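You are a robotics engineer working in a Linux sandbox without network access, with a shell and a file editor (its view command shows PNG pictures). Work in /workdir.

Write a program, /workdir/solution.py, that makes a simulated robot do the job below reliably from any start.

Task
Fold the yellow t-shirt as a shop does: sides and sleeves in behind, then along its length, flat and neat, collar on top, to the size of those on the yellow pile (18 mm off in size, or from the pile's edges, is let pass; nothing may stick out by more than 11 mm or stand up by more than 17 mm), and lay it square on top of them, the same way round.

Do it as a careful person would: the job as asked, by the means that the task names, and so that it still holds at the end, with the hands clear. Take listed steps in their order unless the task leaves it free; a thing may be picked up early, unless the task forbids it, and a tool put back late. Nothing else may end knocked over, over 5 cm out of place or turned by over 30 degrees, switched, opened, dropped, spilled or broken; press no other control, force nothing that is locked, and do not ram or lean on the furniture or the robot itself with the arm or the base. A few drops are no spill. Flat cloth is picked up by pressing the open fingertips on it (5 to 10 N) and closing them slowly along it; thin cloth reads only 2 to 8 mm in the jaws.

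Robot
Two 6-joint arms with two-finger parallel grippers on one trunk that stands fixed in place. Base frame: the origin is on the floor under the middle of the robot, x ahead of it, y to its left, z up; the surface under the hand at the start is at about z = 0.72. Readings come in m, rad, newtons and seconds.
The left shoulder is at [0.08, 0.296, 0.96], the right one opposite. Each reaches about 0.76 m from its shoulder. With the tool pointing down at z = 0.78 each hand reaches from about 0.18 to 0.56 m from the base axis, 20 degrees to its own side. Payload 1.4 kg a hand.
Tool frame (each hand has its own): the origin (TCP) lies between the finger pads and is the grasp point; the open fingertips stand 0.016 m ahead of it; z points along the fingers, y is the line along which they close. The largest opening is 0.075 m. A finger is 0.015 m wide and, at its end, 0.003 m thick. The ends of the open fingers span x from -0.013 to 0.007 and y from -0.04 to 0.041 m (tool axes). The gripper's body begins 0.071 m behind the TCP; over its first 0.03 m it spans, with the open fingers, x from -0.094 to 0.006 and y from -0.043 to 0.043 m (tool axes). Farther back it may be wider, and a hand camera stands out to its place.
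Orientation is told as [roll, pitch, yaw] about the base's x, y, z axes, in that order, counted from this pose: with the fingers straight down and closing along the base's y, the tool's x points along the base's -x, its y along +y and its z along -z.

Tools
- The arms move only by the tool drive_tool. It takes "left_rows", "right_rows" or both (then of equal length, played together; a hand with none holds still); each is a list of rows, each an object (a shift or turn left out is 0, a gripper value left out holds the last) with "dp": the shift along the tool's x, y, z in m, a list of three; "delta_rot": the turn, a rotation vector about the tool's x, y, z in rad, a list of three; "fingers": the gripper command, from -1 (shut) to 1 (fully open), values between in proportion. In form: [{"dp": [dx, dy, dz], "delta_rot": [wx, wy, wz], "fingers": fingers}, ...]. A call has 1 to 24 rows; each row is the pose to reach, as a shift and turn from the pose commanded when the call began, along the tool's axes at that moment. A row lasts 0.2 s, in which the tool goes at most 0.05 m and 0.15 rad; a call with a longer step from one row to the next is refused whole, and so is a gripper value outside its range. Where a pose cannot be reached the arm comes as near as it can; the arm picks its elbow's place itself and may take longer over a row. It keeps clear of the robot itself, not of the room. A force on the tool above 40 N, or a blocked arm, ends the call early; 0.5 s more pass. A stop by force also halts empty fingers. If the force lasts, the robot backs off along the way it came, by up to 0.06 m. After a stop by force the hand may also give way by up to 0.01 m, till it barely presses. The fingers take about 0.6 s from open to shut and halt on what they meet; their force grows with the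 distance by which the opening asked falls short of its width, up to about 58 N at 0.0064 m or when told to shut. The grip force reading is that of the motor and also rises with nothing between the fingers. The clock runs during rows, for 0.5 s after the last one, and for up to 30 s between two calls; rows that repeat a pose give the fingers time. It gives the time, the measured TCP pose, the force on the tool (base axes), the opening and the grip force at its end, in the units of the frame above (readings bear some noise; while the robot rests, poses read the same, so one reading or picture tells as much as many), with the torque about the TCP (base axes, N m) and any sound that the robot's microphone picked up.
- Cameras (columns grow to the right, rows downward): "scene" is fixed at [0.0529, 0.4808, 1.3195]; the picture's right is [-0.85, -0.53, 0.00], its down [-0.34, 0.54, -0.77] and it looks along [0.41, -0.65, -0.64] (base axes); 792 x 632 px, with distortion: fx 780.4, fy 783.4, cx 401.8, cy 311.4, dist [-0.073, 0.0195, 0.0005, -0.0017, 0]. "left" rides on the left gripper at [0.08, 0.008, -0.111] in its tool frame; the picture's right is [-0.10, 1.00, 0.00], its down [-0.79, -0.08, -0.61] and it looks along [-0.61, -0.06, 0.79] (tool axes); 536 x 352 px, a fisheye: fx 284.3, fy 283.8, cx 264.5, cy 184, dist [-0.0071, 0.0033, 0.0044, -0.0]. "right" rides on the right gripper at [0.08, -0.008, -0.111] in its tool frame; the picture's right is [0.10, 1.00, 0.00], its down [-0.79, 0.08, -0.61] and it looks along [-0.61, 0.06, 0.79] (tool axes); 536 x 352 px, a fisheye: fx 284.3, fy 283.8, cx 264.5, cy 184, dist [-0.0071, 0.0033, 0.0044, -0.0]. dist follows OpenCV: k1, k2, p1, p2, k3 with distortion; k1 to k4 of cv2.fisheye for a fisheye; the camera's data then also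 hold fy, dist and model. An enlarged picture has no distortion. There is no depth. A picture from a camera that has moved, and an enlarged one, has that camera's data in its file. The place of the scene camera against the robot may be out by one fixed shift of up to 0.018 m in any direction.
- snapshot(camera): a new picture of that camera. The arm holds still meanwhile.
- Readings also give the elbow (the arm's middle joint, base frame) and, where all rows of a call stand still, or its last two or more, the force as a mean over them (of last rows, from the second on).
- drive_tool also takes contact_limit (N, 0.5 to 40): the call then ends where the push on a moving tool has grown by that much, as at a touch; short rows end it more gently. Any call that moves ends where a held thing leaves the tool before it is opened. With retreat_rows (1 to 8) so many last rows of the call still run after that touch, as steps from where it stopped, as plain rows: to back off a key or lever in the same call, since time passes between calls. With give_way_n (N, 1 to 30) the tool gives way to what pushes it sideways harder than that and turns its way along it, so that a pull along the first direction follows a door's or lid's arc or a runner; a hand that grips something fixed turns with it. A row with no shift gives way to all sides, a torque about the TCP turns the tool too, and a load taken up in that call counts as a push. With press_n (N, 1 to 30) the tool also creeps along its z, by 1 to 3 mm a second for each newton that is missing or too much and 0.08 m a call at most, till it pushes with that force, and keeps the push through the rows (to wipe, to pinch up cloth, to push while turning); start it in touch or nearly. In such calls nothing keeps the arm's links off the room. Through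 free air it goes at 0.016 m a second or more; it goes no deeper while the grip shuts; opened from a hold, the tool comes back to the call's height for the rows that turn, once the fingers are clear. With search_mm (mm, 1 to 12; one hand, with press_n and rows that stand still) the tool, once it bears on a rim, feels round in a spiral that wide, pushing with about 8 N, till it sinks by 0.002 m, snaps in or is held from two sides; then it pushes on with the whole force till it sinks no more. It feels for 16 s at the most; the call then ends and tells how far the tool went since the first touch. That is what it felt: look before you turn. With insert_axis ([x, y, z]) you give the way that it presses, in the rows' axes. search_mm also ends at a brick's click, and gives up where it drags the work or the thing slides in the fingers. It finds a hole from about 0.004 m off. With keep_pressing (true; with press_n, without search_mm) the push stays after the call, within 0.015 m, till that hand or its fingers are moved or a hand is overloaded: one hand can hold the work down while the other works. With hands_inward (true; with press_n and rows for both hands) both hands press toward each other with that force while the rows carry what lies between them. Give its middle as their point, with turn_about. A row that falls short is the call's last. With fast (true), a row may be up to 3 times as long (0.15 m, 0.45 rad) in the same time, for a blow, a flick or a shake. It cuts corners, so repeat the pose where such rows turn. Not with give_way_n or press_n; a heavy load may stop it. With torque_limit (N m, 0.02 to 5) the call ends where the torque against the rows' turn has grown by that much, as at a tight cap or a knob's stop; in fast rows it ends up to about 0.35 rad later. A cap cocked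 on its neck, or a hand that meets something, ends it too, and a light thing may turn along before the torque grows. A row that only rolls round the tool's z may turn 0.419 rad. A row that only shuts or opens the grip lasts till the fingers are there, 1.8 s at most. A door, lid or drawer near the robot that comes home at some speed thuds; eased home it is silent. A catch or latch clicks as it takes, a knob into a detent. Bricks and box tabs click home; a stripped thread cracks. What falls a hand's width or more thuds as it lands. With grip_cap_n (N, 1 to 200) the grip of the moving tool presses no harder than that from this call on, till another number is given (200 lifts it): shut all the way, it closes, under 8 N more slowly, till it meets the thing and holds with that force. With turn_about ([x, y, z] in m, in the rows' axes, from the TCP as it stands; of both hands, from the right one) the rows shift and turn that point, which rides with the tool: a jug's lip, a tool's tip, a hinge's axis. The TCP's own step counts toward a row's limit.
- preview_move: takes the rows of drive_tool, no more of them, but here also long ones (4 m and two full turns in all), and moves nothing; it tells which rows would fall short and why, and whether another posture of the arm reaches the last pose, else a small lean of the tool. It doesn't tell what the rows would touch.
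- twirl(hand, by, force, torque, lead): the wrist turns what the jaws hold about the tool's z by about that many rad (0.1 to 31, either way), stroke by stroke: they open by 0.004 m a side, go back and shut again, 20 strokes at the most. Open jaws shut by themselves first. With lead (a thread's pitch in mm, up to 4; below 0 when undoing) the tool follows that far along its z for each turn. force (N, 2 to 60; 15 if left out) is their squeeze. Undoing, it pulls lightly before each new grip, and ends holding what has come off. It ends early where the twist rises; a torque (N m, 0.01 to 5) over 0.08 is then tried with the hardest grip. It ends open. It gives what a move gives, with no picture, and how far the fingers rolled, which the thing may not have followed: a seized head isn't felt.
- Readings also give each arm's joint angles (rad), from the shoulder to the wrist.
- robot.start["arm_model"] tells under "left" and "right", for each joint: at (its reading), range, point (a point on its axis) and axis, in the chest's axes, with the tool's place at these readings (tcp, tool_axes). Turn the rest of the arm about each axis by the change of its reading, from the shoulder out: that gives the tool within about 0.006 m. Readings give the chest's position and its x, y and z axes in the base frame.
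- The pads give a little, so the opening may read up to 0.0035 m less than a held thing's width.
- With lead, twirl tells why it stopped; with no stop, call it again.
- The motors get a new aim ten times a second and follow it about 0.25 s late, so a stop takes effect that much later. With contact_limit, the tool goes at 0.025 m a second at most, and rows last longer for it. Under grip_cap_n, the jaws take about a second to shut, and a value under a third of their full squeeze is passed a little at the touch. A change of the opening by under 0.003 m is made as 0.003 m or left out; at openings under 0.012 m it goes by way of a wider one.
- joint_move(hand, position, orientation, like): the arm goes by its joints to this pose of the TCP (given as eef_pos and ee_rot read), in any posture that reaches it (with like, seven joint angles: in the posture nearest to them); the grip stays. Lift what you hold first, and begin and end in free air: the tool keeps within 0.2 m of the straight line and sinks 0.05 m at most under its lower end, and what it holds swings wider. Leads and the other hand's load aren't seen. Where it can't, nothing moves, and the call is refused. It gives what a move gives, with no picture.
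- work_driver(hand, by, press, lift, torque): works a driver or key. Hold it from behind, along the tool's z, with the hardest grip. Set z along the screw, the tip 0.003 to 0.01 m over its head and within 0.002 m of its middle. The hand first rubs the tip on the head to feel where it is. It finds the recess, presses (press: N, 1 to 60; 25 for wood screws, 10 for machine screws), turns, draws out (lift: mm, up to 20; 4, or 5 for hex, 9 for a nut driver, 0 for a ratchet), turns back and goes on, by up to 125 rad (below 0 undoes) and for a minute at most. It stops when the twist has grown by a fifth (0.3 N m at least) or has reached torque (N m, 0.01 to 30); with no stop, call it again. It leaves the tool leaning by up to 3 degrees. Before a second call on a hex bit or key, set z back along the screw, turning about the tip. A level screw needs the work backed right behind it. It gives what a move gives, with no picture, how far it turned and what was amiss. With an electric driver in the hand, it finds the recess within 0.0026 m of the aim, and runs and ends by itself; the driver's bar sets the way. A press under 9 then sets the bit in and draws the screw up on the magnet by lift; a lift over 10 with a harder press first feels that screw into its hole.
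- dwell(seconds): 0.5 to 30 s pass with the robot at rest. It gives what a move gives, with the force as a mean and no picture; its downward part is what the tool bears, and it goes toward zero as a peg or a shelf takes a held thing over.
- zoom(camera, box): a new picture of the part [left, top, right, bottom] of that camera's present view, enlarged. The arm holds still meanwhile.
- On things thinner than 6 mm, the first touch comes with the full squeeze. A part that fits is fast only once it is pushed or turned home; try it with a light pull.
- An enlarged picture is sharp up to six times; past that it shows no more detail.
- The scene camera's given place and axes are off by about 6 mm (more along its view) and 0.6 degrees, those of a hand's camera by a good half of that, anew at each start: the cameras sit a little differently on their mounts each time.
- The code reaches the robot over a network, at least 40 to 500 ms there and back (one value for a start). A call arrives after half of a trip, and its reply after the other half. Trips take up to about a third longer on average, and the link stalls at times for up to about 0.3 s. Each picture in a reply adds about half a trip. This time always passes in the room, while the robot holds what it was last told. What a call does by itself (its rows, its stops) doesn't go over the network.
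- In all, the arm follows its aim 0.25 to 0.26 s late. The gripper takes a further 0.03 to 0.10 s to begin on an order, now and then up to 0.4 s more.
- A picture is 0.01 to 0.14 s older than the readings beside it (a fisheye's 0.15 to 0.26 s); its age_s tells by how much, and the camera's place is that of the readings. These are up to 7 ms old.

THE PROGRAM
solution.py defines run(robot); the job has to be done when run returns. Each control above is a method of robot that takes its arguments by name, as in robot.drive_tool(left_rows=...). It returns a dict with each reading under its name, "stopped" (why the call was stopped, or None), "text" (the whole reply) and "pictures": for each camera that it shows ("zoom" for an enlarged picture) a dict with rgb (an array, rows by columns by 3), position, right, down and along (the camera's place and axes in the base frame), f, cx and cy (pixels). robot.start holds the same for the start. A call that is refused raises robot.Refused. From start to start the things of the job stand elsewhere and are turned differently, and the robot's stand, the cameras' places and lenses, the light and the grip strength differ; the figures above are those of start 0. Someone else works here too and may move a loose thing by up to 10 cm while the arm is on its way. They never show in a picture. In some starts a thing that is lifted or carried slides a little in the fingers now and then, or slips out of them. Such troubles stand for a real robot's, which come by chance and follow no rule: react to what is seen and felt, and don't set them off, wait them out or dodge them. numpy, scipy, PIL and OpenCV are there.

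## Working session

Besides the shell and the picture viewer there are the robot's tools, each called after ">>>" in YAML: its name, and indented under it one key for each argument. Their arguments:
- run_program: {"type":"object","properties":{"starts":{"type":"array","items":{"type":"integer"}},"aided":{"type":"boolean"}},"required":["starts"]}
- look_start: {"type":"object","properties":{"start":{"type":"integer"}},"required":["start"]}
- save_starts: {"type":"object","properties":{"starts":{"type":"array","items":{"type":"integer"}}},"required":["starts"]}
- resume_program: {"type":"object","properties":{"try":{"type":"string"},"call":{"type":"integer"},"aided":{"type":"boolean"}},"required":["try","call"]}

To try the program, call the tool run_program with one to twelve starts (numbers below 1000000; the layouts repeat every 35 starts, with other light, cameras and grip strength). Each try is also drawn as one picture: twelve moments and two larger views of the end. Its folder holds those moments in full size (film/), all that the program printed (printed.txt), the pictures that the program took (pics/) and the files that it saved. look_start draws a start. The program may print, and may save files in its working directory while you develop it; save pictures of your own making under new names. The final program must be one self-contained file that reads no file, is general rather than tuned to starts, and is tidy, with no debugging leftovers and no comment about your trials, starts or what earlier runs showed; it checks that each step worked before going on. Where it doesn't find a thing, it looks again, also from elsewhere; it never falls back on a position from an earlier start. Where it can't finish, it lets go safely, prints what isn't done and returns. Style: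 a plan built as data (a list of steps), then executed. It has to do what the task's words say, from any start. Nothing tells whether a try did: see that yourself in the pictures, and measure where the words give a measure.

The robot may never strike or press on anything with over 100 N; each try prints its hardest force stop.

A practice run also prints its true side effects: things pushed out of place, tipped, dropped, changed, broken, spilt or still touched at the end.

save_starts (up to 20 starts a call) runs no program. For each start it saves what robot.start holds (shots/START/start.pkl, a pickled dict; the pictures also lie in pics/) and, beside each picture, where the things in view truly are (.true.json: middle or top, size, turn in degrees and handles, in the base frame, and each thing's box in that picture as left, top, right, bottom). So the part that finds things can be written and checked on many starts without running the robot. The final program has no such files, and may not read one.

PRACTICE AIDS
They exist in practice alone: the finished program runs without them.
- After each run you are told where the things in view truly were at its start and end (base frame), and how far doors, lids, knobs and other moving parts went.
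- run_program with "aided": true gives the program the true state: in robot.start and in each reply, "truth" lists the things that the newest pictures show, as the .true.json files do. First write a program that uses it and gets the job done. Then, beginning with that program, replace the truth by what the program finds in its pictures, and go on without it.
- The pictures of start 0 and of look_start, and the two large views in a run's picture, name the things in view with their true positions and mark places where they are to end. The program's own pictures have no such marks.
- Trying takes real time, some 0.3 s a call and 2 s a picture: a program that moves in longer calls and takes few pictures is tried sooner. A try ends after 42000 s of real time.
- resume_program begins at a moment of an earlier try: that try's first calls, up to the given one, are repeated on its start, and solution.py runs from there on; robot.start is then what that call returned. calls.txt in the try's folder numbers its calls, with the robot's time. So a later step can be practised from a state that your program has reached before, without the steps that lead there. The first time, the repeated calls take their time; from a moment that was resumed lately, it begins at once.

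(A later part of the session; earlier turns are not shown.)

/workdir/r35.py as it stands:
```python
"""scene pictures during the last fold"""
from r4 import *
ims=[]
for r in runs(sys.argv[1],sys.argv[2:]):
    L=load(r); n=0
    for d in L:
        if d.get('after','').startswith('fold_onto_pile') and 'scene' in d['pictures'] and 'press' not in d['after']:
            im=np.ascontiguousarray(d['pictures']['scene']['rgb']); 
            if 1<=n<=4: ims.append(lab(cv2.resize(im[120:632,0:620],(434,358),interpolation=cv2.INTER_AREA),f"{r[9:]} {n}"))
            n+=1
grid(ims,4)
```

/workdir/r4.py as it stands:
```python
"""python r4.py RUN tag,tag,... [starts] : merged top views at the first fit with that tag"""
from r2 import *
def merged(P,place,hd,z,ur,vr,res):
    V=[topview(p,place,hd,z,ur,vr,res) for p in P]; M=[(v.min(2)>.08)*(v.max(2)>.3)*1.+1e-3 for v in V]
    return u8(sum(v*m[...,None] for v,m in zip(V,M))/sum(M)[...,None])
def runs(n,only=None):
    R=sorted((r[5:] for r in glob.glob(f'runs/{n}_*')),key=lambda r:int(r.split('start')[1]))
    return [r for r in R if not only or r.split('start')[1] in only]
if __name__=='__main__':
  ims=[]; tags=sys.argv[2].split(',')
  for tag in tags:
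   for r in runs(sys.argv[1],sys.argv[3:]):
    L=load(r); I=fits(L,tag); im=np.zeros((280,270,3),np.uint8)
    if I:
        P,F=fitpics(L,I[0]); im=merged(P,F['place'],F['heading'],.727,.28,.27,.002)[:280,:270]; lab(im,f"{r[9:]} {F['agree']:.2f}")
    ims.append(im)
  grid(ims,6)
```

View /workdir/v/a.jpg

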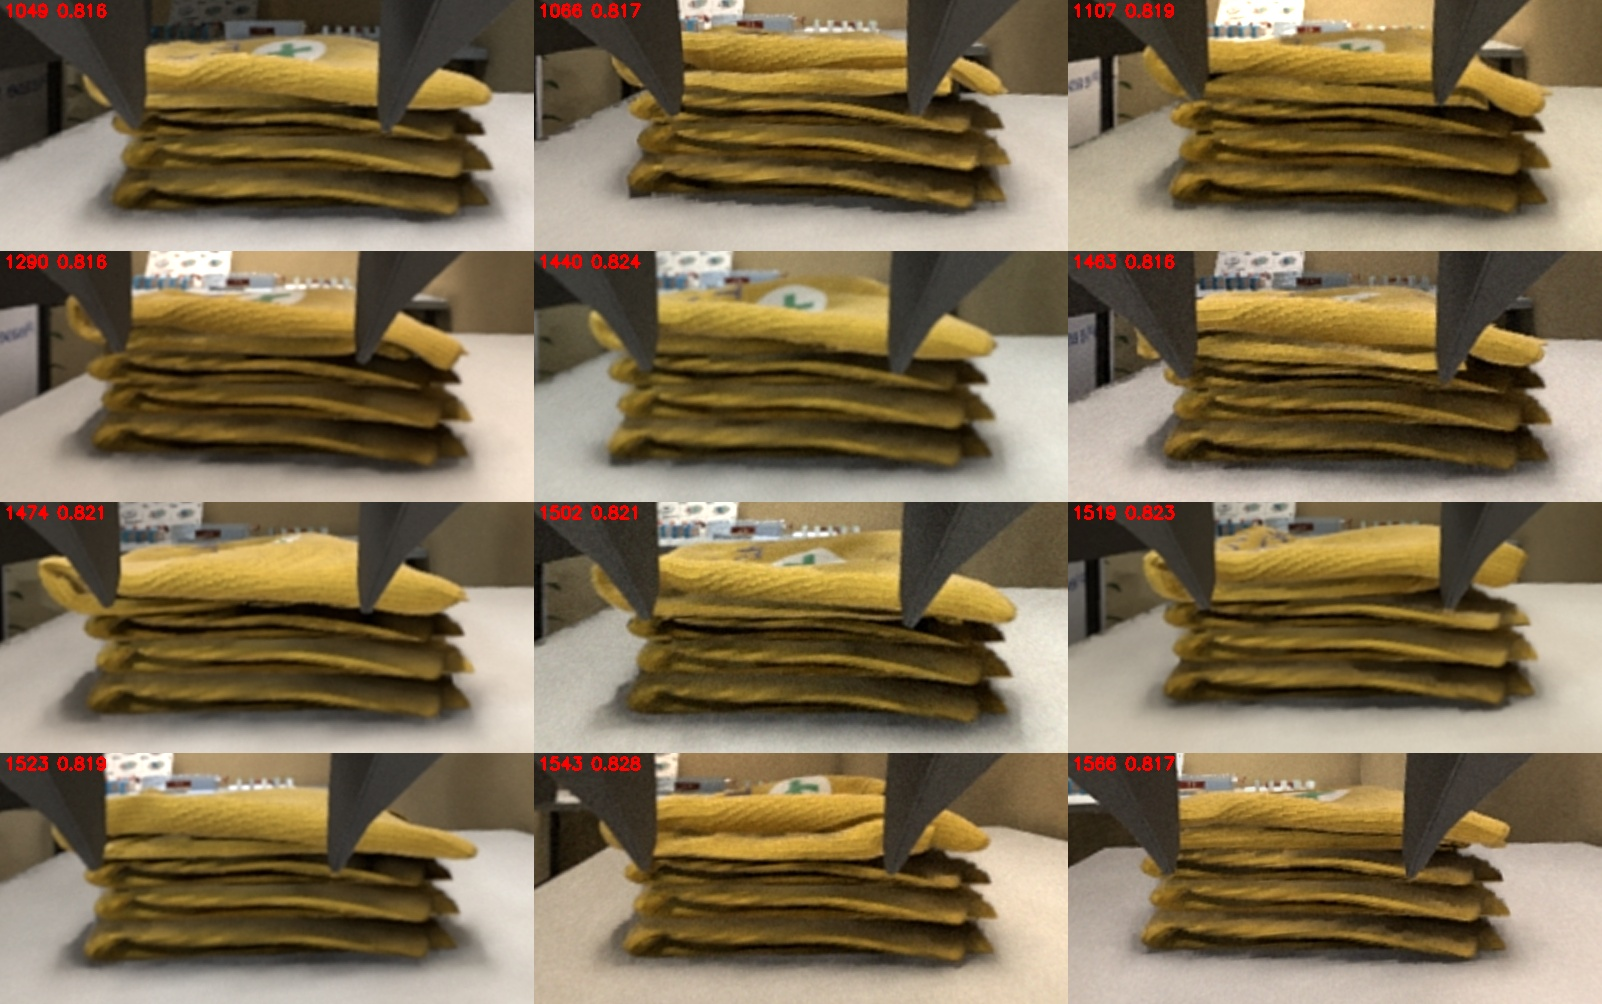

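View /workdir/v/b.jpg

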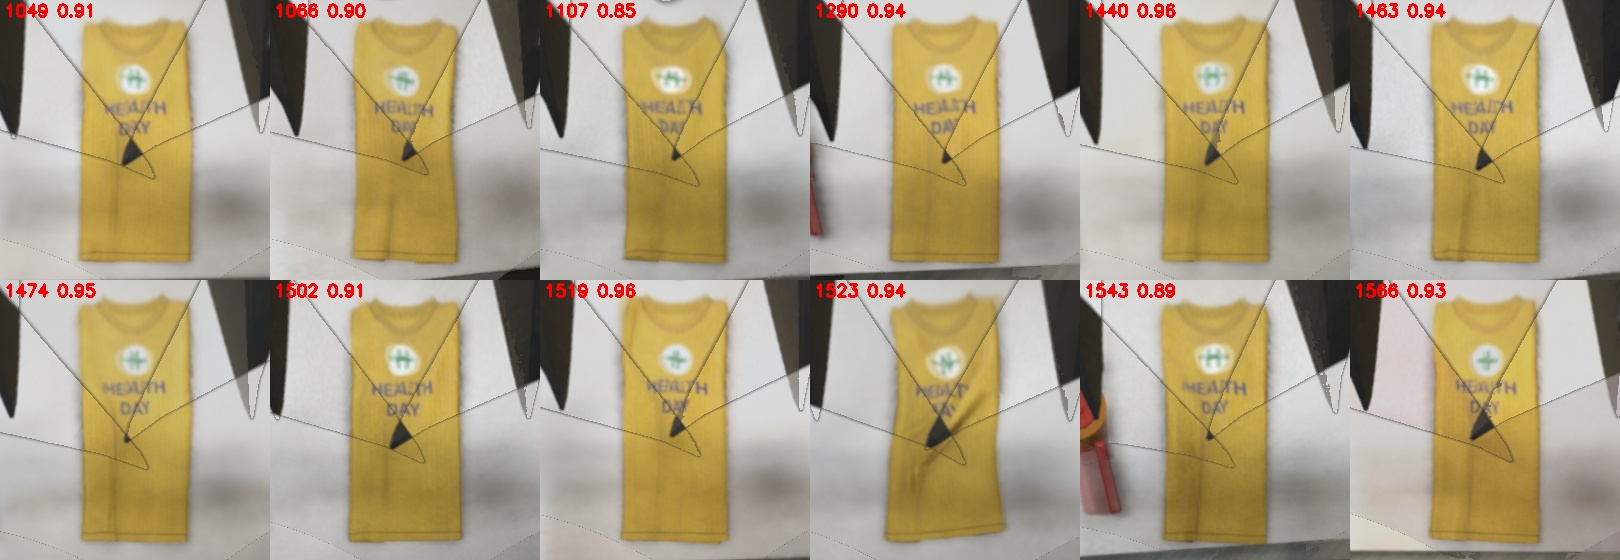

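```bash
cd /workdir; python r35.py 038 1440 1543 1519 1474; for s in 1440 1543 1519 1566; do echo == $s; grep -A3 "^[0-9]* fold_onto_pile" runs/038_start$s/log.txt | grep -v "^--" | cut -c1-170; done
```

```text
== 1440
61 fold_onto_pile/move/follow 21 t=93.2 real=1707 
      l [ 0.3558 -0.1291  0.9078] off [ 1.1  1.1 -0.2] F [1.3, -1.9, 1.1] 0.0597
      r [ 0.349  -0.3007  0.9091] off [ 2.1 -0.8  1.1] F [-2.7, 0.8, -0.8] 0.0597
  FIT 63 PILE [ 0.3864 -0.2083] -3.5 [] 96 0.93 cpu 0.02
64 fold_onto_pile/move/follow 15 t=97.0 real=1723 
      l [0.4502 0.1948 0.8626] off [ 0.3 -0.3 -0.4] F [-3.8, 0.7, -0.2] 0.0597
      r [0.4377 0.0262 0.8632] off [0.6 0.6 0.2] F [-5.5, -4.5, 0.1] 0.0597
  FIT 66 STRIP [0.4423 0.1152] -3.4 [ 6  7 -2  3 -4  3 -3 -2 -2 -7  1 -6  3  3] 182 1.0 cpu 0.02
67 fold_onto_pile/move/follow 6 t=99.0 real=1730 
      l [0.4402 0.1832 0.7749] off [ 0.5 -0.3  1.9] F [0.1, -0.9, 1.2] 0.0597
      r [0.4309 0.0464 0.7725] off [-1.  -2.4 -0.5] F [3.3, 1.3, -0.4] 0.0597
68 fold_onto_pile/pinch/pinch/press/move/follow 4 t=100.4 real=1749 
      l [0.4407 0.1832 0.7321] off [ 1.  -0.3 -0.9] F [-0.5, 0.2, 0.7] 0.0597
      r [0.4312 0.0506 0.7343] off [-0.6  1.8  1.3] F [-3.5, -1.6, 0.9] 0.0597
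70 fold_onto_pile/pinch/pinch/press 4 t=101.9 real=1828 
      l [0.44   0.1817 0.7257] off [ 0.4 -1.8 -7.3] F [-1.7, 2.3, 14.7] 0.0595
      r [0.4317 0.0513 0.7245] off [-0.1  2.6 -8.5] F [-1.6, -1.4, 13.7] 0.0597
72 fold_onto_pile/pinch/pinch 2 t=112.6 real=2548 
      l [0.4437 0.1782 0.7256] off [ 4.  -5.3 -7.4] F [-1.5, 1.2, 13.7] 0.0065
      r [0.4371 0.0587 0.7241] off [ 5.2  9.9 -8.9] F [0.5, -0.9, 14.8] 0.0061
74 fold_onto_pile/carry/carry/follow 4 t=114.1 real=2633 
      l [0.4362 0.1848 0.7957] off [-3.5  1.3 -7.3] F [-0.9, -0.9, -1.4] 0.0065
      r [0.4261 0.0443 0.7919] off [ -5.7  -4.5 -11.1] F [1.1, 1.6, -2.3] 0.0061
76 fold_onto_pile/carry/carry/follow 22 t=119.2 real=2885 
      l [ 0.5192 -0.1553  1.0618] off [-3.7 -1.3 -1.2] F [-6.5, 6.7, -3.2] 0.0061
      r [ 0.5157 -0.2892  1.0615] off [ 1.  -0.5 -1.5] F [-1.1, 1.7, -2.6] 0.0054
78 fold_onto_pile/carry/carry/follow 10 t=121.9 real=2992 
      l [ 0.3947 -0.1478  0.9019] off [ 2.5 -1.8  0.9] F [2.3, -3.4, 0.3] 0.0061
      r [ 0.3896 -0.2823  0.8984] off [ 5.7 -1.5 -2.6] F [3.0, -0.5, -0.4] 0.0054
80 fold_onto_pile/follow 10 t=124.6 real=3110 
      l [ 0.29   -0.1418  0.8002] off [ 5.7 -2.3  6.2] F [0.2, 1.7, 1.8] 0.0061
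      r [ 0.2845 -0.2755  0.7985] off [ 8.3 -1.3  4.5] F [0.7, -0.9, 3.0] 0.0054
TRUTH fold_onto_pile ({'name': 'yellow t-shirt', 'centre': [0.382, -0.221, 0.797], 'corners': [[0.282, -0.322, 0.807], [0.495, -0.312, 0.79], [0.499, -0.109, 0.786], [0.2
== 1543
61 fold_onto_pile/move/follow 21 t=109.4 real=1884 
      l [ 0.3907 -0.1336  0.9097] off [-0.1  0.7  1.7] F [6.9, -7.1, 1.1] 0.0596
      r [ 0.4062 -0.3049  0.9089] off [ 1.5 -1.1  0.9] F [-0.7, 1.2, -0.3] 0.0599
  FIT 63 PILE [ 0.4331 -0.2091] 4.4 [] 104 0.95 cpu 0.01
64 fold_onto_pile/move/follow 14 t=113.4 real=1897 
      l [0.4439 0.197  0.8602] off [ 1.6  0.7 -2.8] F [0.9, 0.1, 0.8] 0.0596
      r [0.4254 0.0293 0.8635] off [-1.2  2.2  0.5] F [-3.0, -2.2, 0.2] 0.0599
  FIT 66 STRIP [0.4366 0.11  ] -5.2 [ 5  6 -2  0 -3  5 -5 -3 -1 -4  1 -5  4  2] 201 0.99 cpu 0.02
67 fold_onto_pile/move/follow 6 t=115.7 real=1908 
      l [0.4385 0.1772 0.775 ] off [ 1.5 -1.2  2. ] F [-0.5, 0.7, 1.9] 0.0596
      r [0.4256 0.0425 0.7714] off [ 0.7 -1.5 -1.6] F [-2.1, -3.0, 0.7] 0.0599
68 fold_onto_pile/pinch/pinch/press/move/follow 4 t=117.2 real=1931 
      l [0.4355 0.1797 0.7324] off [-1.5  1.3 -0.6] F [-1.3, 0.4, 1.6] 0.0596
      r [0.4245 0.0444 0.7354] off [-0.4  0.5  2.4] F [0.6, 0.6, 1.4] 0.0599
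70 fold_onto_pile/pinch/pinch/press 4 t=118.8 real=2005 
      l [0.4344 0.178  0.7278] off [-2.6 -0.4 -5.2] F [-2.8, 1.6, 14.1] 0.0596
      r [0.4241 0.0454 0.7211] off [ -0.9   1.5 -11.9] F [-2.3, -3.6, 11.0] 0.0599
72 fold_onto_pile/pinch/pinch 2 t=129.7 real=2580 
      l [0.4379 0.175  0.7277] off [ 0.9 -3.4 -5.3] F [-3.1, 1.5, 15.5] 0.0063
      r [0.4288 0.0533 0.7207] off [  3.9   9.3 -12.3] F [-1.1, -2.0, 14.0] 0.0065
74 fold_onto_pile/carry/carry/follow 4 t=131.3 real=2676 
      l [0.4324 0.1796 0.7962] off [-4.6  1.2 -6.8] F [-0.9, -0.7, -0.6] 0.0061
      r [0.42   0.0384 0.7915] off [ -5.   -5.5 -11.5] F [4.8, 4.9, -2.3] 0.0063
76 fold_onto_pile/carry/carry/follow 21 t=136.6 real=3086 
      l [ 0.557  -0.1355  1.0608] off [-3.9  1.2 -2.2] F [-6.1, 4.6, -3.3] 0.005
      r [ 0.5704 -0.2694  1.062 ] off [-0.8  2.  -1. ] F [-1.5, 1.4, 0.0] 0.0061
78 fold_onto_pile/carry/carry/follow 10 t=139.4 real=3258 
      l [ 0.434  -0.1492  0.9005] off [ 3.7 -2.5 -0.5] F [3.6, -3.9, -1.2] 0.0052
      r [ 0.4443 -0.2809  0.8993] off [ 3.7  0.3 -1.7] F [2.3, -0.4, 0.0] 0.0061
80 fold_onto_pile/follow 10 t=142.2 real=3351 
      l [ 0.3284 -0.1589  0.801 ] off [ 5.8 -4.1  7. ] F [1.9, -3.7, 1.8] 0.005
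      r [ 0.3388 -0.29    0.798 ] off [ 5.9 -0.6  4. ] F [1.3, -0.5, 2.3] 0.0061
TRUTH fold_onto_pile ({'name': 'yellow t-shirt', 'centre': [0.421, -0.21, 0.798], 'corners': [[0.333, -0.32, 0.805], [0.554, -0.29, 0.792], [0.525, -0.095, 0.793], [0.315
== 1519
61 fold_onto_pile/move/follow 21 t=92.4 real=1517 
      l [ 0.3586 -0.128   0.9084] off [2.6 1.4 0.4] F [-4.5, 6.6, -2.1] 0.0597
      r [ 0.3441 -0.2977  0.9103] off [0.2 1.3 2.3] F [1.6, -0.4, 0.5] 0.0605
  FIT 63 PILE [ 0.3807 -0.2031] -4.6 [] 85 0.94 cpu 0.02
64 fold_onto_pile/move/follow 15 t=96.4 real=1534 
      l [0.4321 0.2041 0.8627] off [ 1.  -1.1 -0.3] F [-2.3, 0.0, -0.1] 0.0597
      r [0.4272 0.0343 0.8617] off [-1.  -1.  -1.3] F [-5.8, -4.7, -1.3] 0.0605
  FIT 66 STRIP [0.4296 0.1192] -1.9 [ 4  7  0  1 -3  1  1  1 -5 -1 -2 -8  4 -1] 202 0.99 cpu 0.02
67 fold_onto_pile/move/follow 6 t=98.4 real=1544 
      l [0.4251 0.1878 0.7731] off [-0.4  0.6  0.1] F [-0.8, 0.5, 1.9] 0.0597
      r [0.4218 0.0525 0.7757] off [0.3 0.2 2.7] F [-0.7, -1.2, 1.4] 0.0605
68 fold_onto_pile/pinch/pinch/press/move/follow 4 t=99.8 real=1561 
      l [0.4255 0.1872 0.7328] off [ 0.1 -0.  -0.2] F [-1.5, -0.3, 2.6] 0.0597
      r [0.4217 0.0531 0.7323] off [ 0.2  0.8 -0.7] F [0.9, 0.2, 1.0] 0.0605
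70 fold_onto_pile/pinch/pinch/press 4 t=101.3 real=1614 
      l [0.4254 0.1863 0.7273] off [-0.1 -1.  -5.7] F [-2.4, 0.0, 15.0] 0.0597
      r [0.421  0.0547 0.7288] off [-0.5  2.4 -4.2] F [-1.3, -2.2, 12.4] 0.0605
72 fold_onto_pile/pinch/pinch 2 t=105.4 real=1790 
      l [0.4298 0.1818 0.7272] off [ 4.4 -5.5 -5.8] F [0.2, 1.1, 13.7] 0.0066
      r [0.4259 0.0627 0.7282] off [ 4.4 10.4 -4.8] F [-1.8, -3.0, 15.2] 0.0056
74 fold_onto_pile/carry/carry/follow 4 t=106.9 real=1875 
      l [0.4208 0.189  0.7943] off [-4.7  1.8 -8.7] F [0.4, -0.9, -2.8] 0.0064
      r [0.4185 0.0466 0.7928] off [ -3.   -5.7 -10.2] F [-1.8, 0.7, -1.2] 0.0056
  ORI left fold_onto_pile/carry/carry/follow/<genexpr>/_aims 10 [  0.43   0.18   0.95 -91.87  48.   -17.56]
76 fold_onto_pile/carry/carry/follow 22 t=112.1 real=2155 
      l [ 0.5152 -0.1503  1.0626] off [-3.2  1.3 -0.4] F [-6.7, 4.5, -2.6] 0.0062
      r [ 0.5051 -0.2834  1.062 ] off [-2.4  2.7 -1. ] F [-1.5, 1.7, -1.9] 0.005
78 fold_onto_pile/carry/carry/follow 10 t=114.9 real=2297 
      l [ 0.3906 -0.1428  0.9013] off [ 2.8 -1.8  0.3] F [1.9, -3.4, -1.3] 0.0062
      r [ 0.3819 -0.2771  0.9004] off [ 5.  -1.5 -0.6] F [1.3, -0.6, 0.2] 0.005
80 fold_onto_pile/follow 10 t=117.6 real=2452 
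      l [ 0.2883 -0.1368  0.8004] off [ 8.1 -4.6  6.4] F [1.8, -0.8, 2.9] 0.0062
      r [ 0.2807 -0.2677  0.7994] off [11.4 -0.9  5.4] F [1.5, -0.7, 1.8] 0.005
TRUTH fold_onto_pile ({'name': 'yellow t-shirt', 'centre': [0.37, -0.213, 0.796], 'corners': [[0.458, -0.35, 0.768], [0.497, -0.137, 0.809], [0.277, -0.105, 0.811], [0.25
== 1566
61 fold_onto_pile/move/follow 21 t=102.6 real=1673 
      l [ 0.3886 -0.1313  0.9074] off [ 0.1  0.7 -0.6] F [5.4, -6.0, 1.2] 0.0595
      r [ 0.4056 -0.3013  0.909 ] off [-1.6 -0.3  1. ] F [-3.4, 0.4, -1.1] 0.0601
  FIT 63 PILE [ 0.4314 -0.2073] 6.0 [] 99 0.93 cpu 0.02
64 fold_onto_pile/move/follow 14 t=106.9 real=1689 
      l [0.4276 0.196  0.8612] off [ 1.8  0.1 -1.8] F [-1.9, 0.2, -1.0] 0.0595
      r [0.4291 0.0265 0.8636] off [0.5 0.6 0.6] F [6.0, 4.3, -0.5] 0.0601
  FIT 66 STRIP [0.4399 0.1089] 0.4 [  9  13  -6   3  -3   0   2   3  -4  -9   0 -11   2   0] 189 0.99 cpu 0.02
67 fold_onto_pile/move/follow 6 t=109.5 real=1700 
      l [0.431  0.1778 0.7749] off [-0.1 -0.   1.9] F [0.2, 0.9, 1.1] 0.0595
      r [0.4334 0.0418 0.7734] off [ 1.2 -1.   0.4] F [-5.1, -3.6, 1.3] 0.0601
68 fold_onto_pile/pinch/pinch/press/move/follow 4 t=111.0 real=1723 
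      l [0.4308 0.1758 0.7322] off [-0.3 -2.  -0.8] F [0.5, 0.2, 2.0] 0.0595
      r [0.4311 0.043  0.7334] off [-1.1  0.2  0.4] F [-0.3, -0.8, 0.5] 0.0601
70 fold_onto_pile/pinch/pinch/press 4 t=112.8 real=1801 
      l [0.4307 0.1759 0.7258] off [-0.4 -1.9 -7.2] F [-1.5, 1.4, 14.8] 0.0595
      r [0.4326 0.0449 0.7231] off [ 0.3  2.1 -9.9] F [-3.2, -4.4, 13.6] 0.0601
72 fold_onto_pile/pinch/pinch 2 t=123.8 real=2458 
      l [0.4349 0.1724 0.7256] off [ 3.8 -5.4 -7.4] F [-2.9, 0.9, 13.4] 0.0064
      r [0.4382 0.0525 0.7232] off [ 6.   9.7 -9.8] F [-2.1, -2.4, 13.7] 0.0062
74 fold_onto_pile/carry/carry/follow 4 t=125.7 real=2575 
      l [0.4274 0.1781 0.795 ] off [-3.7  0.3 -8. ] F [1.2, -1.7, -2.8] 0.0063
      r [0.4279 0.039  0.7904] off [ -4.3  -3.7 -12.6] F [0.7, 1.3, -2.3] 0.0062
76 fold_onto_pile/carry/carry/follow 21 t=131.4 real=2841 
      l [ 0.5532 -0.1326  1.0618] off [-3.9 -1.4 -1.2] F [-4.2, 3.4, -2.5] 0.0062
      r [ 0.5688 -0.2635  1.063 ] off [-2.4  2.  -0. ] F [-2.6, 3.2, -1.2] 0.0052
78 fold_onto_pile/carry/carry/follow 10 t=134.4 real=2972 
      l [ 0.4297 -0.147   0.9018] off [ 2.8 -2.   0.8] F [4.6, -6.3, -0.6] 0.0062
      r [ 0.4446 -0.2795  0.9   ] off [ 3.7 -0.3 -1. ] F [1.1, 1.1, -0.5] 0.0052
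80 fold_onto_pile/follow 10 t=137.4 real=3118 
      l [ 0.3261 -0.1595  0.8019] off [ 6.7 -3.2  7.9] F [0.8, 0.9, 1.1] 0.0062
      r [ 0.3437 -0.293   0.7976] off [10.1 -2.5  3.6] F [2.4, 0.0, 1.6] 0.0053
TRUTH fold_onto_pile ({'name': 'yellow t-shirt', 'centre': [0.44, -0.212, 0.797], 'corners': [[0.355, -0.317, 0.808], [0.565, -0.301, 0.791], [0.543, -0.094, 0.794], [0.3
```

View /workdir/v/m.jpg

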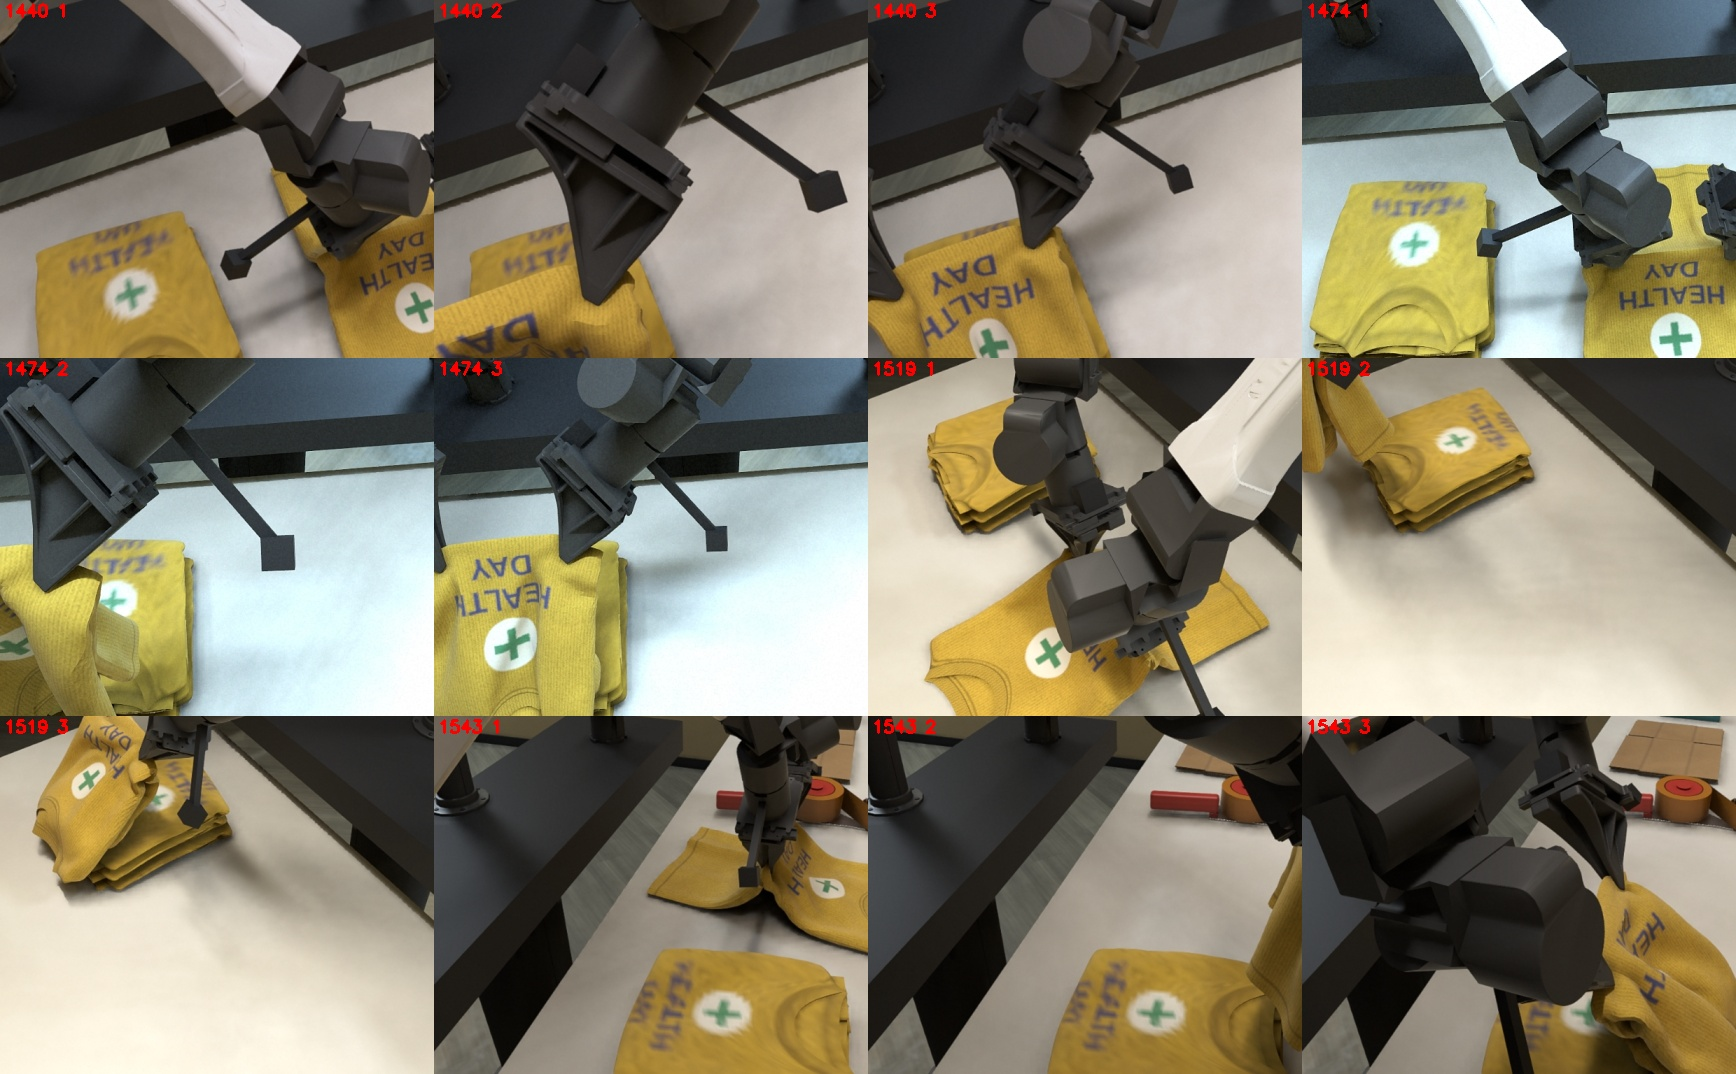

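```bash
cd /workdir; ls runs | sed 's/_start.*//' | sort | uniq -c | tail -20 | tr '\n' ' '; echo; for r in 027 028 029 030 031 032 033 034; do echo "=== $r"; python r7.py $r 2>/dev/null | grep -v "^    strip" | sed 's/jaws.*//' | paste - - | sed 's/laid.*own/ /; s/  */ /g' | cut -c1-260; done
```

```text
     12 019       6 020      12 021       4 022      12 023      12 024       1 025       6 026      12 027      12 028       6 029      12 030       4 031       4 032       3 033      12 034      10 035      12 036       7 037      12 038 
=== 027
3 [0.1, 34, 0, [(0.208, 0.101), (-0.2185, 0.101)]] 	 ( 83 50 13) ( 111 -72 7) ( 90 -7 7) ( 57 -13 18) ( 121 15 -2) 0.82 W 191 254 mid 9 0 pile [6, 12] 7
4 [0.12, 30, 0, [(0.208, 0.101), (-0.2185, 0.101)]] 	 ( 94 86 3) ( 97 -95 5) ( 94 -8 2) ( 92 5 9) ( 128 0 -10) 0.818 W 170 278 mid 8 0 pile [4, 10] -11
5 [0.08, 38, 0, [(0.208, 0.101), (-0.2185, 0.101)]] 	 ( 107 41 6) ( 92 -77 4) ( 113 -15 2) ( 77 -41 19) ( 126 -15 -12) 0.817 W 165 225 mid 4 -20 pile [4, 10] -11
7 [0.1, 34, 15, [(0.208, 0.101), (-0.2185, 0.101)]] 	 ( 97 2 9) ( 88 2 14) ( 62 43 15) ( 75 -32 27) ( 122 -14 -3) 0.819 W 175 224 mid 4 0 pile [3, 9] -5
8 [0.12, 30, 15, [(0.208, 0.107), (-0.2185, 0.11)]] 	 ( 99 57 6) ( 94 -32 5) ( 77 -4 12) ( 61 -8 18) ( 127 5 -7) 0.814 W 223 251 mid -2 0 pile [4, 11] -11
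9 [0.12, 30, 0, [(0.208, 0.107), (-0.2185, 0.11)]] 	 ( 107 75 6) ( 94 -55 6) ( 58 -5 8) ( 73 5 23) ( 125 -22 -6) 0.817 W 207 222 mid 0 -14 pile [7, 13] 13
13 [0.12, 30, 15, [(0.208, 0.101), (-0.2185, 0.101)]] 	 ( 65 10 17) ( 101 -46 5) ( 47 39 20) ( 65 -39 25) ( 122 -23 -1) 0.818 W 184 220 mid 0 -5 pile [3, 10] -7
16 [0.08, 38, 0, [(0.208, 0.107), (-0.2185, 0.11)]] 	 ( 107 51 15) ( 74 -57 12) ( 54 -1 16) ( 82 -7 15) ( 121 -46 -1) 0.818 W 198 244 mid 4 -20 pile [3, 8] -6
26 [0.08, 38, 15, [(0.208, 0.101), (-0.2185, 0.101)]] 	 ( 118 38 4) ( 119 -37 4) ( 72 3 9) ( 82 -39 23) ( 128 -20 -4) 0.818 W 187 218 mid -7 0 pile [7, 12] 12
29 [0.08, 38, 15, [(0.208, 0.107), (-0.2185, 0.11)]] 	 ( 64 79 6) ( 77 -56 7) ( 126 -79 -48) ( 73 13 1) ( 129 16 -13) 0.828 W 187 251 mid -7 2 pile [7, 13] 8
30 [0.1, 34, 0, [(0.208, 0.107), (-0.2185, 0.11)]] 	 ( 95 89 7) ( 82 -31 11) ( 77 -18 20) ( 78 11 14) ( 124 -4 -7) 0.817 W 203 265 mid -3 3 pile [3, 9] -5
34 [0.1, 34, 15, [(0.208, 0.107), (-0.2185, 0.11)]] 	 ( 88 52 10) ( 90 -37 9) ( 61 -1 14) ( 59 1 28) ( 124 6 -2) 0.82 W 203 242 mid -5 -4 pile [4, 11] -12
=== 028
3 [0.125, 27, 20, [(0.208, 0.1), (-0.2185, 0.106)]] 	 ( 85 51 11) ( 67 -4 22) ( 52 8 13) ( 55 -6 30) ( 120 13 0) 0.82 W 197 226 mid 3 6 pile [6, 13] 3
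4 [0.14, 23, 20, [(0.208, 0.1), (-0.2185, 0.106)]] 	 ( 90 54 8) ( 96 -31 6) ( 50 13 17) ( 62 -26 29) ( 119 0 0) 0.819 W 198 224 mid -2 0 pile [4, 11] -14
5 [0.11, 31, 20, [(0.208, 0.1), (-0.2185, 0.106)]] 	 ( 73 24 11) ( 66 -5 19) ( 43 4 22) ( 80 -32 26) ( 115 -24 7) 0.833 W 179 180 mid -10 4 pile [3, 10] -14
7 [0.14, 23, 30, [(0.208, 0.1), (-0.2185, 0.106)]] 	 ( 86 26 14) ( 106 -38 5) ( 57 23 9) ( 50 -42 14) ( 114 -5 2) 0.814 W 192 223 mid 0 -6 pile [3, 9] -3
8 [0.14, 23, 30, [(0.208, 0.104), (-0.2185, 0.108)]] 	 ( 93 31 11) ( 59 -55 21) ( 57 -18 17) ( 53 -18 18) ( 121 3 -2) 0.821 W 206 212 mid -8 8 pile [3, 10] -8
9 [0.125, 27, 20, [(0.208, 0.104), (-0.2185, 0.108)]] 	 ( 109 67 8) ( 81 -56 6) ( 48 8 10) ( 63 -13 21) ( 115 -24 2) 0.819 W 214 229 mid 0 -9 pile [7, 13] 7
13 [0.11, 31, 30, [(0.208, 0.1), (-0.2185, 0.106)]] 	 ( 59 22 20) ( 84 -52 6) ( 35 15 15) ( 55 -48 27) ( 121 -20 -1) 0.825 W 185 212 mid -4 -7 pile [4, 11] -12
16 [0.14, 23, 20, [(0.208, 0.104), (-0.2185, 0.108)]] 	 ( 86 21 9) ( 88 -77 12) ( 29 -17 10) ( 58 -19 27) ( 113 -19 2) 0.819 W 190 215 mid -8 5 pile [2, 9] -3
26 [0.125, 27, 30, [(0.208, 0.1), (-0.2185, 0.106)]] 	 ( 104 92 4) ( 118 -33 3) ( 64 0 15) ( 93 -9 15) ( 128 -19 -4) 0.819 W 182 230 mid -6 5 pile [8, 13] 8
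29 [0.11, 31, 30, [(0.208, 0.104), (-0.2185, 0.108)]] 	 ( 58 16 13) ( 67 -40 18) ( 46 -31 25) ( 58 -13 25) ( 112 -16 2) 0.82 W 209 220 mid -8 -14 pile [7, 13] 5
30 [0.11, 31, 20, [(0.208, 0.104), (-0.2185, 0.108)]] 	 ( 69 22 18) ( 89 -44 8) ( 70 0 13) ( 61 -21 22) ( 115 -9 1) 0.816 W 211 253 mid 1 -3 pile [3, 10] 0
34 [0.125, 27, 30, [(0.208, 0.104), (-0.2185, 0.108)]] 	 ( 69 31 7) ( 57 -24 14) ( 57 -3 12) ( 32 16 10) ( 111 0 2) 0.822 W 201 237 mid 4 -8 pile [3, 10] -14
=== 029
3 [] 	7 [] 
9 [] 	13 [] 
30 [] 	34 [] 
=== 030
422 [] 	 ( 95 17 8) ( 98 -66 5) ( 58 27 11) ( 41 -33 15) ( 107 0 3) 0.82 W 186 228 mid -5 3 pile [6, 14] 2
461 [] 	 ( 61 50 3) ( 74 -40 11) ( 75 -9 14) ( 29 11 5) ( 116 5 3) 0.825 W 196 231 mid 11 -10 pile [6, 13] 7
500 [] 	 ( 72 25 6) ( 57 -64 8) ( 39 8 5) ( 51 -45 22) ( 115 -31 2) 0.819 W 198 225 mid -7 -20 pile [5, 13] 2
537 [] 	 ( 71 32 20) ( 85 -58 7) ( 32 -13 9) ( 56 -44 26) ( 113 -34 2) 0.821 W 199 213 mid -8 -19 pile [3, 12] 0
574 [] 	 ( 96 38 9) ( 81 -33 18) ( 39 -19 5) ( 46 -49 31) ( 110 -24 2) 0.819 W 191 203 mid -3 -19 pile [3, 10] -11
610 [] 	 ( 73 38 10) ( 86 -38 5) ( 49 0 12) ( 42 -18 27) ( 117 -4 1) 0.822 W 201 218 mid 2 -5 pile [3, 8] -7
648 [] 	 ( 77 62 4) ( 79 -24 9) ( 82 2 1) ( 90 -24 17) ( 135 31 -22) 0.82 W 179 221 mid -19 24 pile [17, 24] -16
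686 [] 	 ( 61 56 14) ( 79 -41 21) ( 45 0 6) ( 56 34 13) ( 106 -5 2) 0.821 W 211 227 mid -3 -11 pile [6, 13] 7
724 [] 	 ( 114 48 7) ( 88 -38 17) ( 60 6 7) ( 81 -18 25) ( 122 -10 -4) 0.813 W 174 217 mid -8 4 pile [4, 10] -10
760 [] 	 ( 61 52 19) ( 61 -30 13) ( 41 -6 22) ( 63 -24 23) ( 117 12 2) 0.823 W 180 210 mid -9 16 pile [3, 9] -6
801 [] 	 ( 96 81 8) ( 68 -136 -60) ( 88 -45 1) ( 55 -15 12) ( 119 -11 2) 0.819 W 200 251 mid 4 -10 pile [4, 9] -4
837 [] 	 ( 74 53 14) ( 73 -44 15) ( 66 8 15) ( 57 -26 26) ( 123 -8 -1) 0.816 W 204 222 mid -9 -9 pile [3, 10] -15
=== 031
5 [[(0.115, 0.05, -45), (-0.12, 0.015, -10)]] 	7 [[(0.115, 0.05, -45), (-0.135, 0.015, 0)]] 
13 [[(0.115, 0.05, -45), (-0.12, 0.035, -25)]] 	16 [[(0.115, 0.03, -45), (-0.12, 0.05, -45)]] 
=== 032
5 [[(0.115, 0.06, -45, 0), (-0.115, -0.02, 30, 18)]] 	7 [[(0.115, 0.06, -45, 0), (-0.115, 0.01, 40, 22)]] 
13 [[(0.115, 0.06, -45, 0), (-0.115, 0.01, 30, 18)]] 	16 [[(0.115, 0.06, -45, 0), (-0.115, -0.02, 15, 18)]] 
=== 033
574 [] 	648 [] 
760 [] 	
=== 034
422 [0.06, [(0.127, 0.285, 45), (0.122, 0.23, 42), (-0.005, 0.123, 33), (-0.073, 0.055, 26), (-0.101, 0.024, 24), (-0.113, 0.016, 24)]] 	 ( 84 30 12) ( 69 -20 19) ( 42 -17 17) ( 43 -38 29) ( 116 2 1) 0.816 W 199 201 mid -5 10 pile [5, 12] 2
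461 [0.06, [(0.127, 0.285, 45), (0.122, 0.23, 42), (-0.005, 0.123, 33), (-0.073, 0.055, 26), (-0.101, 0.024, 24), (-0.113, 0.016, 24)]] 	 ( 83 36 17) ( 78 -29 5) ( 37 -5 9) ( 43 -25 30) ( 116 8 1) 0.82 W 203 206 mid -4 8 pile [6, 13] 6
500 [4] 	 ( 65 34 13) ( 89 -43 13) ( 49 -1 9) ( 54 -46 29) ( 113 -17 2) 0.816 W 180 221 mid -3 -7 pile [2, 10] -1
537 [0.06, [(0.127, 0.285, 45), (0.122, 0.23, 42), (-0.005, 0.123, 33), (-0.073, 0.055, 26), (-0.101, 0.024, 24), (-0.113, 0.016, 24)]] 	 ( 75 12 9) ( 71 -41 11) ( 42 -13 18) ( 41 -40 27) ( 114 -5 2) 0.819 W 186 196 mid -3 -12 pile [3, 12] 0
574 [4] 	 ( 96 45 7) ( 76 -33 15) ( 49 -9 7) ( 50 -33 24) ( 110 1 2) 0.819 W 187 216 mid -5 6 pile [3, 10] -12
610 [0.06, [(0.127, 0.285, 45), (0.122, 0.23, 42), (-0.005, 0.123, 33), (-0.073, 0.055, 26), (-0.101, 0.024, 24), (-0.113, 0.016, 24)]] 	 ( 67 13 8) ( 100 -64 5) ( 53 3 11) ( 37 -46 17) ( 116 5 1) 0.816 W 187 213 mid 5 -1 pile [3, 9] -7
648 [4] 	 ( 55 51 6) ( 88 -50 8) ( 54 0 11) ( 59 -11 20) ( 119 6 1) 0.819 W 187 225 mid 2 -3 pile [4, 9] -9
686 [0.06, [(0.127, 0.285, 45), (0.122, 0.23, 42), (-0.005, 0.123, 33), (-0.073, 0.055, 26), (-0.101, 0.024, 24), (-0.113, 0.016, 24)]] 	 ( 94 31 9) ( 104 -46 5) ( 58 -8 16) ( 38 -52 21) ( 116 9 1) 0.814 W 182 211 mid -2 2 pile [6, 13] 4
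724 [4] 	 ( 67 41 15) ( 82 -32 21) ( 44 5 21) ( 52 -27 30) ( 111 -3 2) 0.82 W 198 218 mid -10 -5 pile [3, 9] -10
760 [4] 	 ( 70 67 2) ( 76 -36 9) ( 39 0 9) ( 70 -7 19) ( 112 -6 2) 0.819 W 188 215 mid -5 8 pile [4, 9] -6
801 [0.06, [(0.127, 0.285, 45), (0.122, 0.23, 42), (-0.005, 0.123, 33), (-0.073, 0.055, 26), (-0.101, 0.024, 24), (-0.113, 0.016, 24)]] 	 ( 83 40 9) ( 85 -34 8) ( 42 -27 14) ( 33 -47 20) ( 110 2 2) 0.817 W 184 208 mid -3 1 pile [2, 11] -1
837 [4] 	 ( 60 39 15) ( 92 -35 12) ( 44 12 12) ( 48 -43 25) ( 115 -10 2) 0.819 W 205 229 mid -12 -6 pile [4, 10] -14
```

```bash
cd /workdir; cat mk18.py; grep -n "^FOLD\|^LAY\|^       (-0" old/src034/e_job.py; ls old
```

```text
from build import *
import sys
LAY6=[(0.127, 0.285, 45), (0.122, 0.23, 42), (-0.005, 0.123, 33),(-0.073, 0.055, 26), (-0.101, 0.024, 24), (-0.113, 0.016, 24)]
V={s:dict(FOLD_OPENING=.06,LAY=LAY6) for s in (461,610,801,422,537,686)}
V.update({s:dict(FOLD_STAGES=4) for s in (574,760,837,500,648,724)})
if sys.argv[1:]==['dry']:
    import d3; d3.check(V)
else: build(V,open('src/x_extra.py').read()); print(sorted(V))
22:FOLD_AT = -0.01                       # where the strip is pinched, along its length
23:FOLD_SPAN, FOLD_OPENING, FOLD_STAGES = 0.135, 0.05, 2
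24:FOLD_TILT, HANG_TILT = 24, 24         # the hands tilt further while the strip hangs, which keeps its sides shut
25:FOLD_VIEW = dict(height=0.13, span=0.17, tilt=22)
26:LAY = [(0.127, 0.29, 45), (0.122, 0.235, 42), (-0.008, 0.125, 33),     # along the pile, height above it, swing
27:       (-0.078, 0.055, 26), (-0.106, 0.024, 24), (-0.118, 0.016, 24)]
src014
src017
src019
src021
src023
src024
src027
src028
src028b
src030
src034
src036
src037
```

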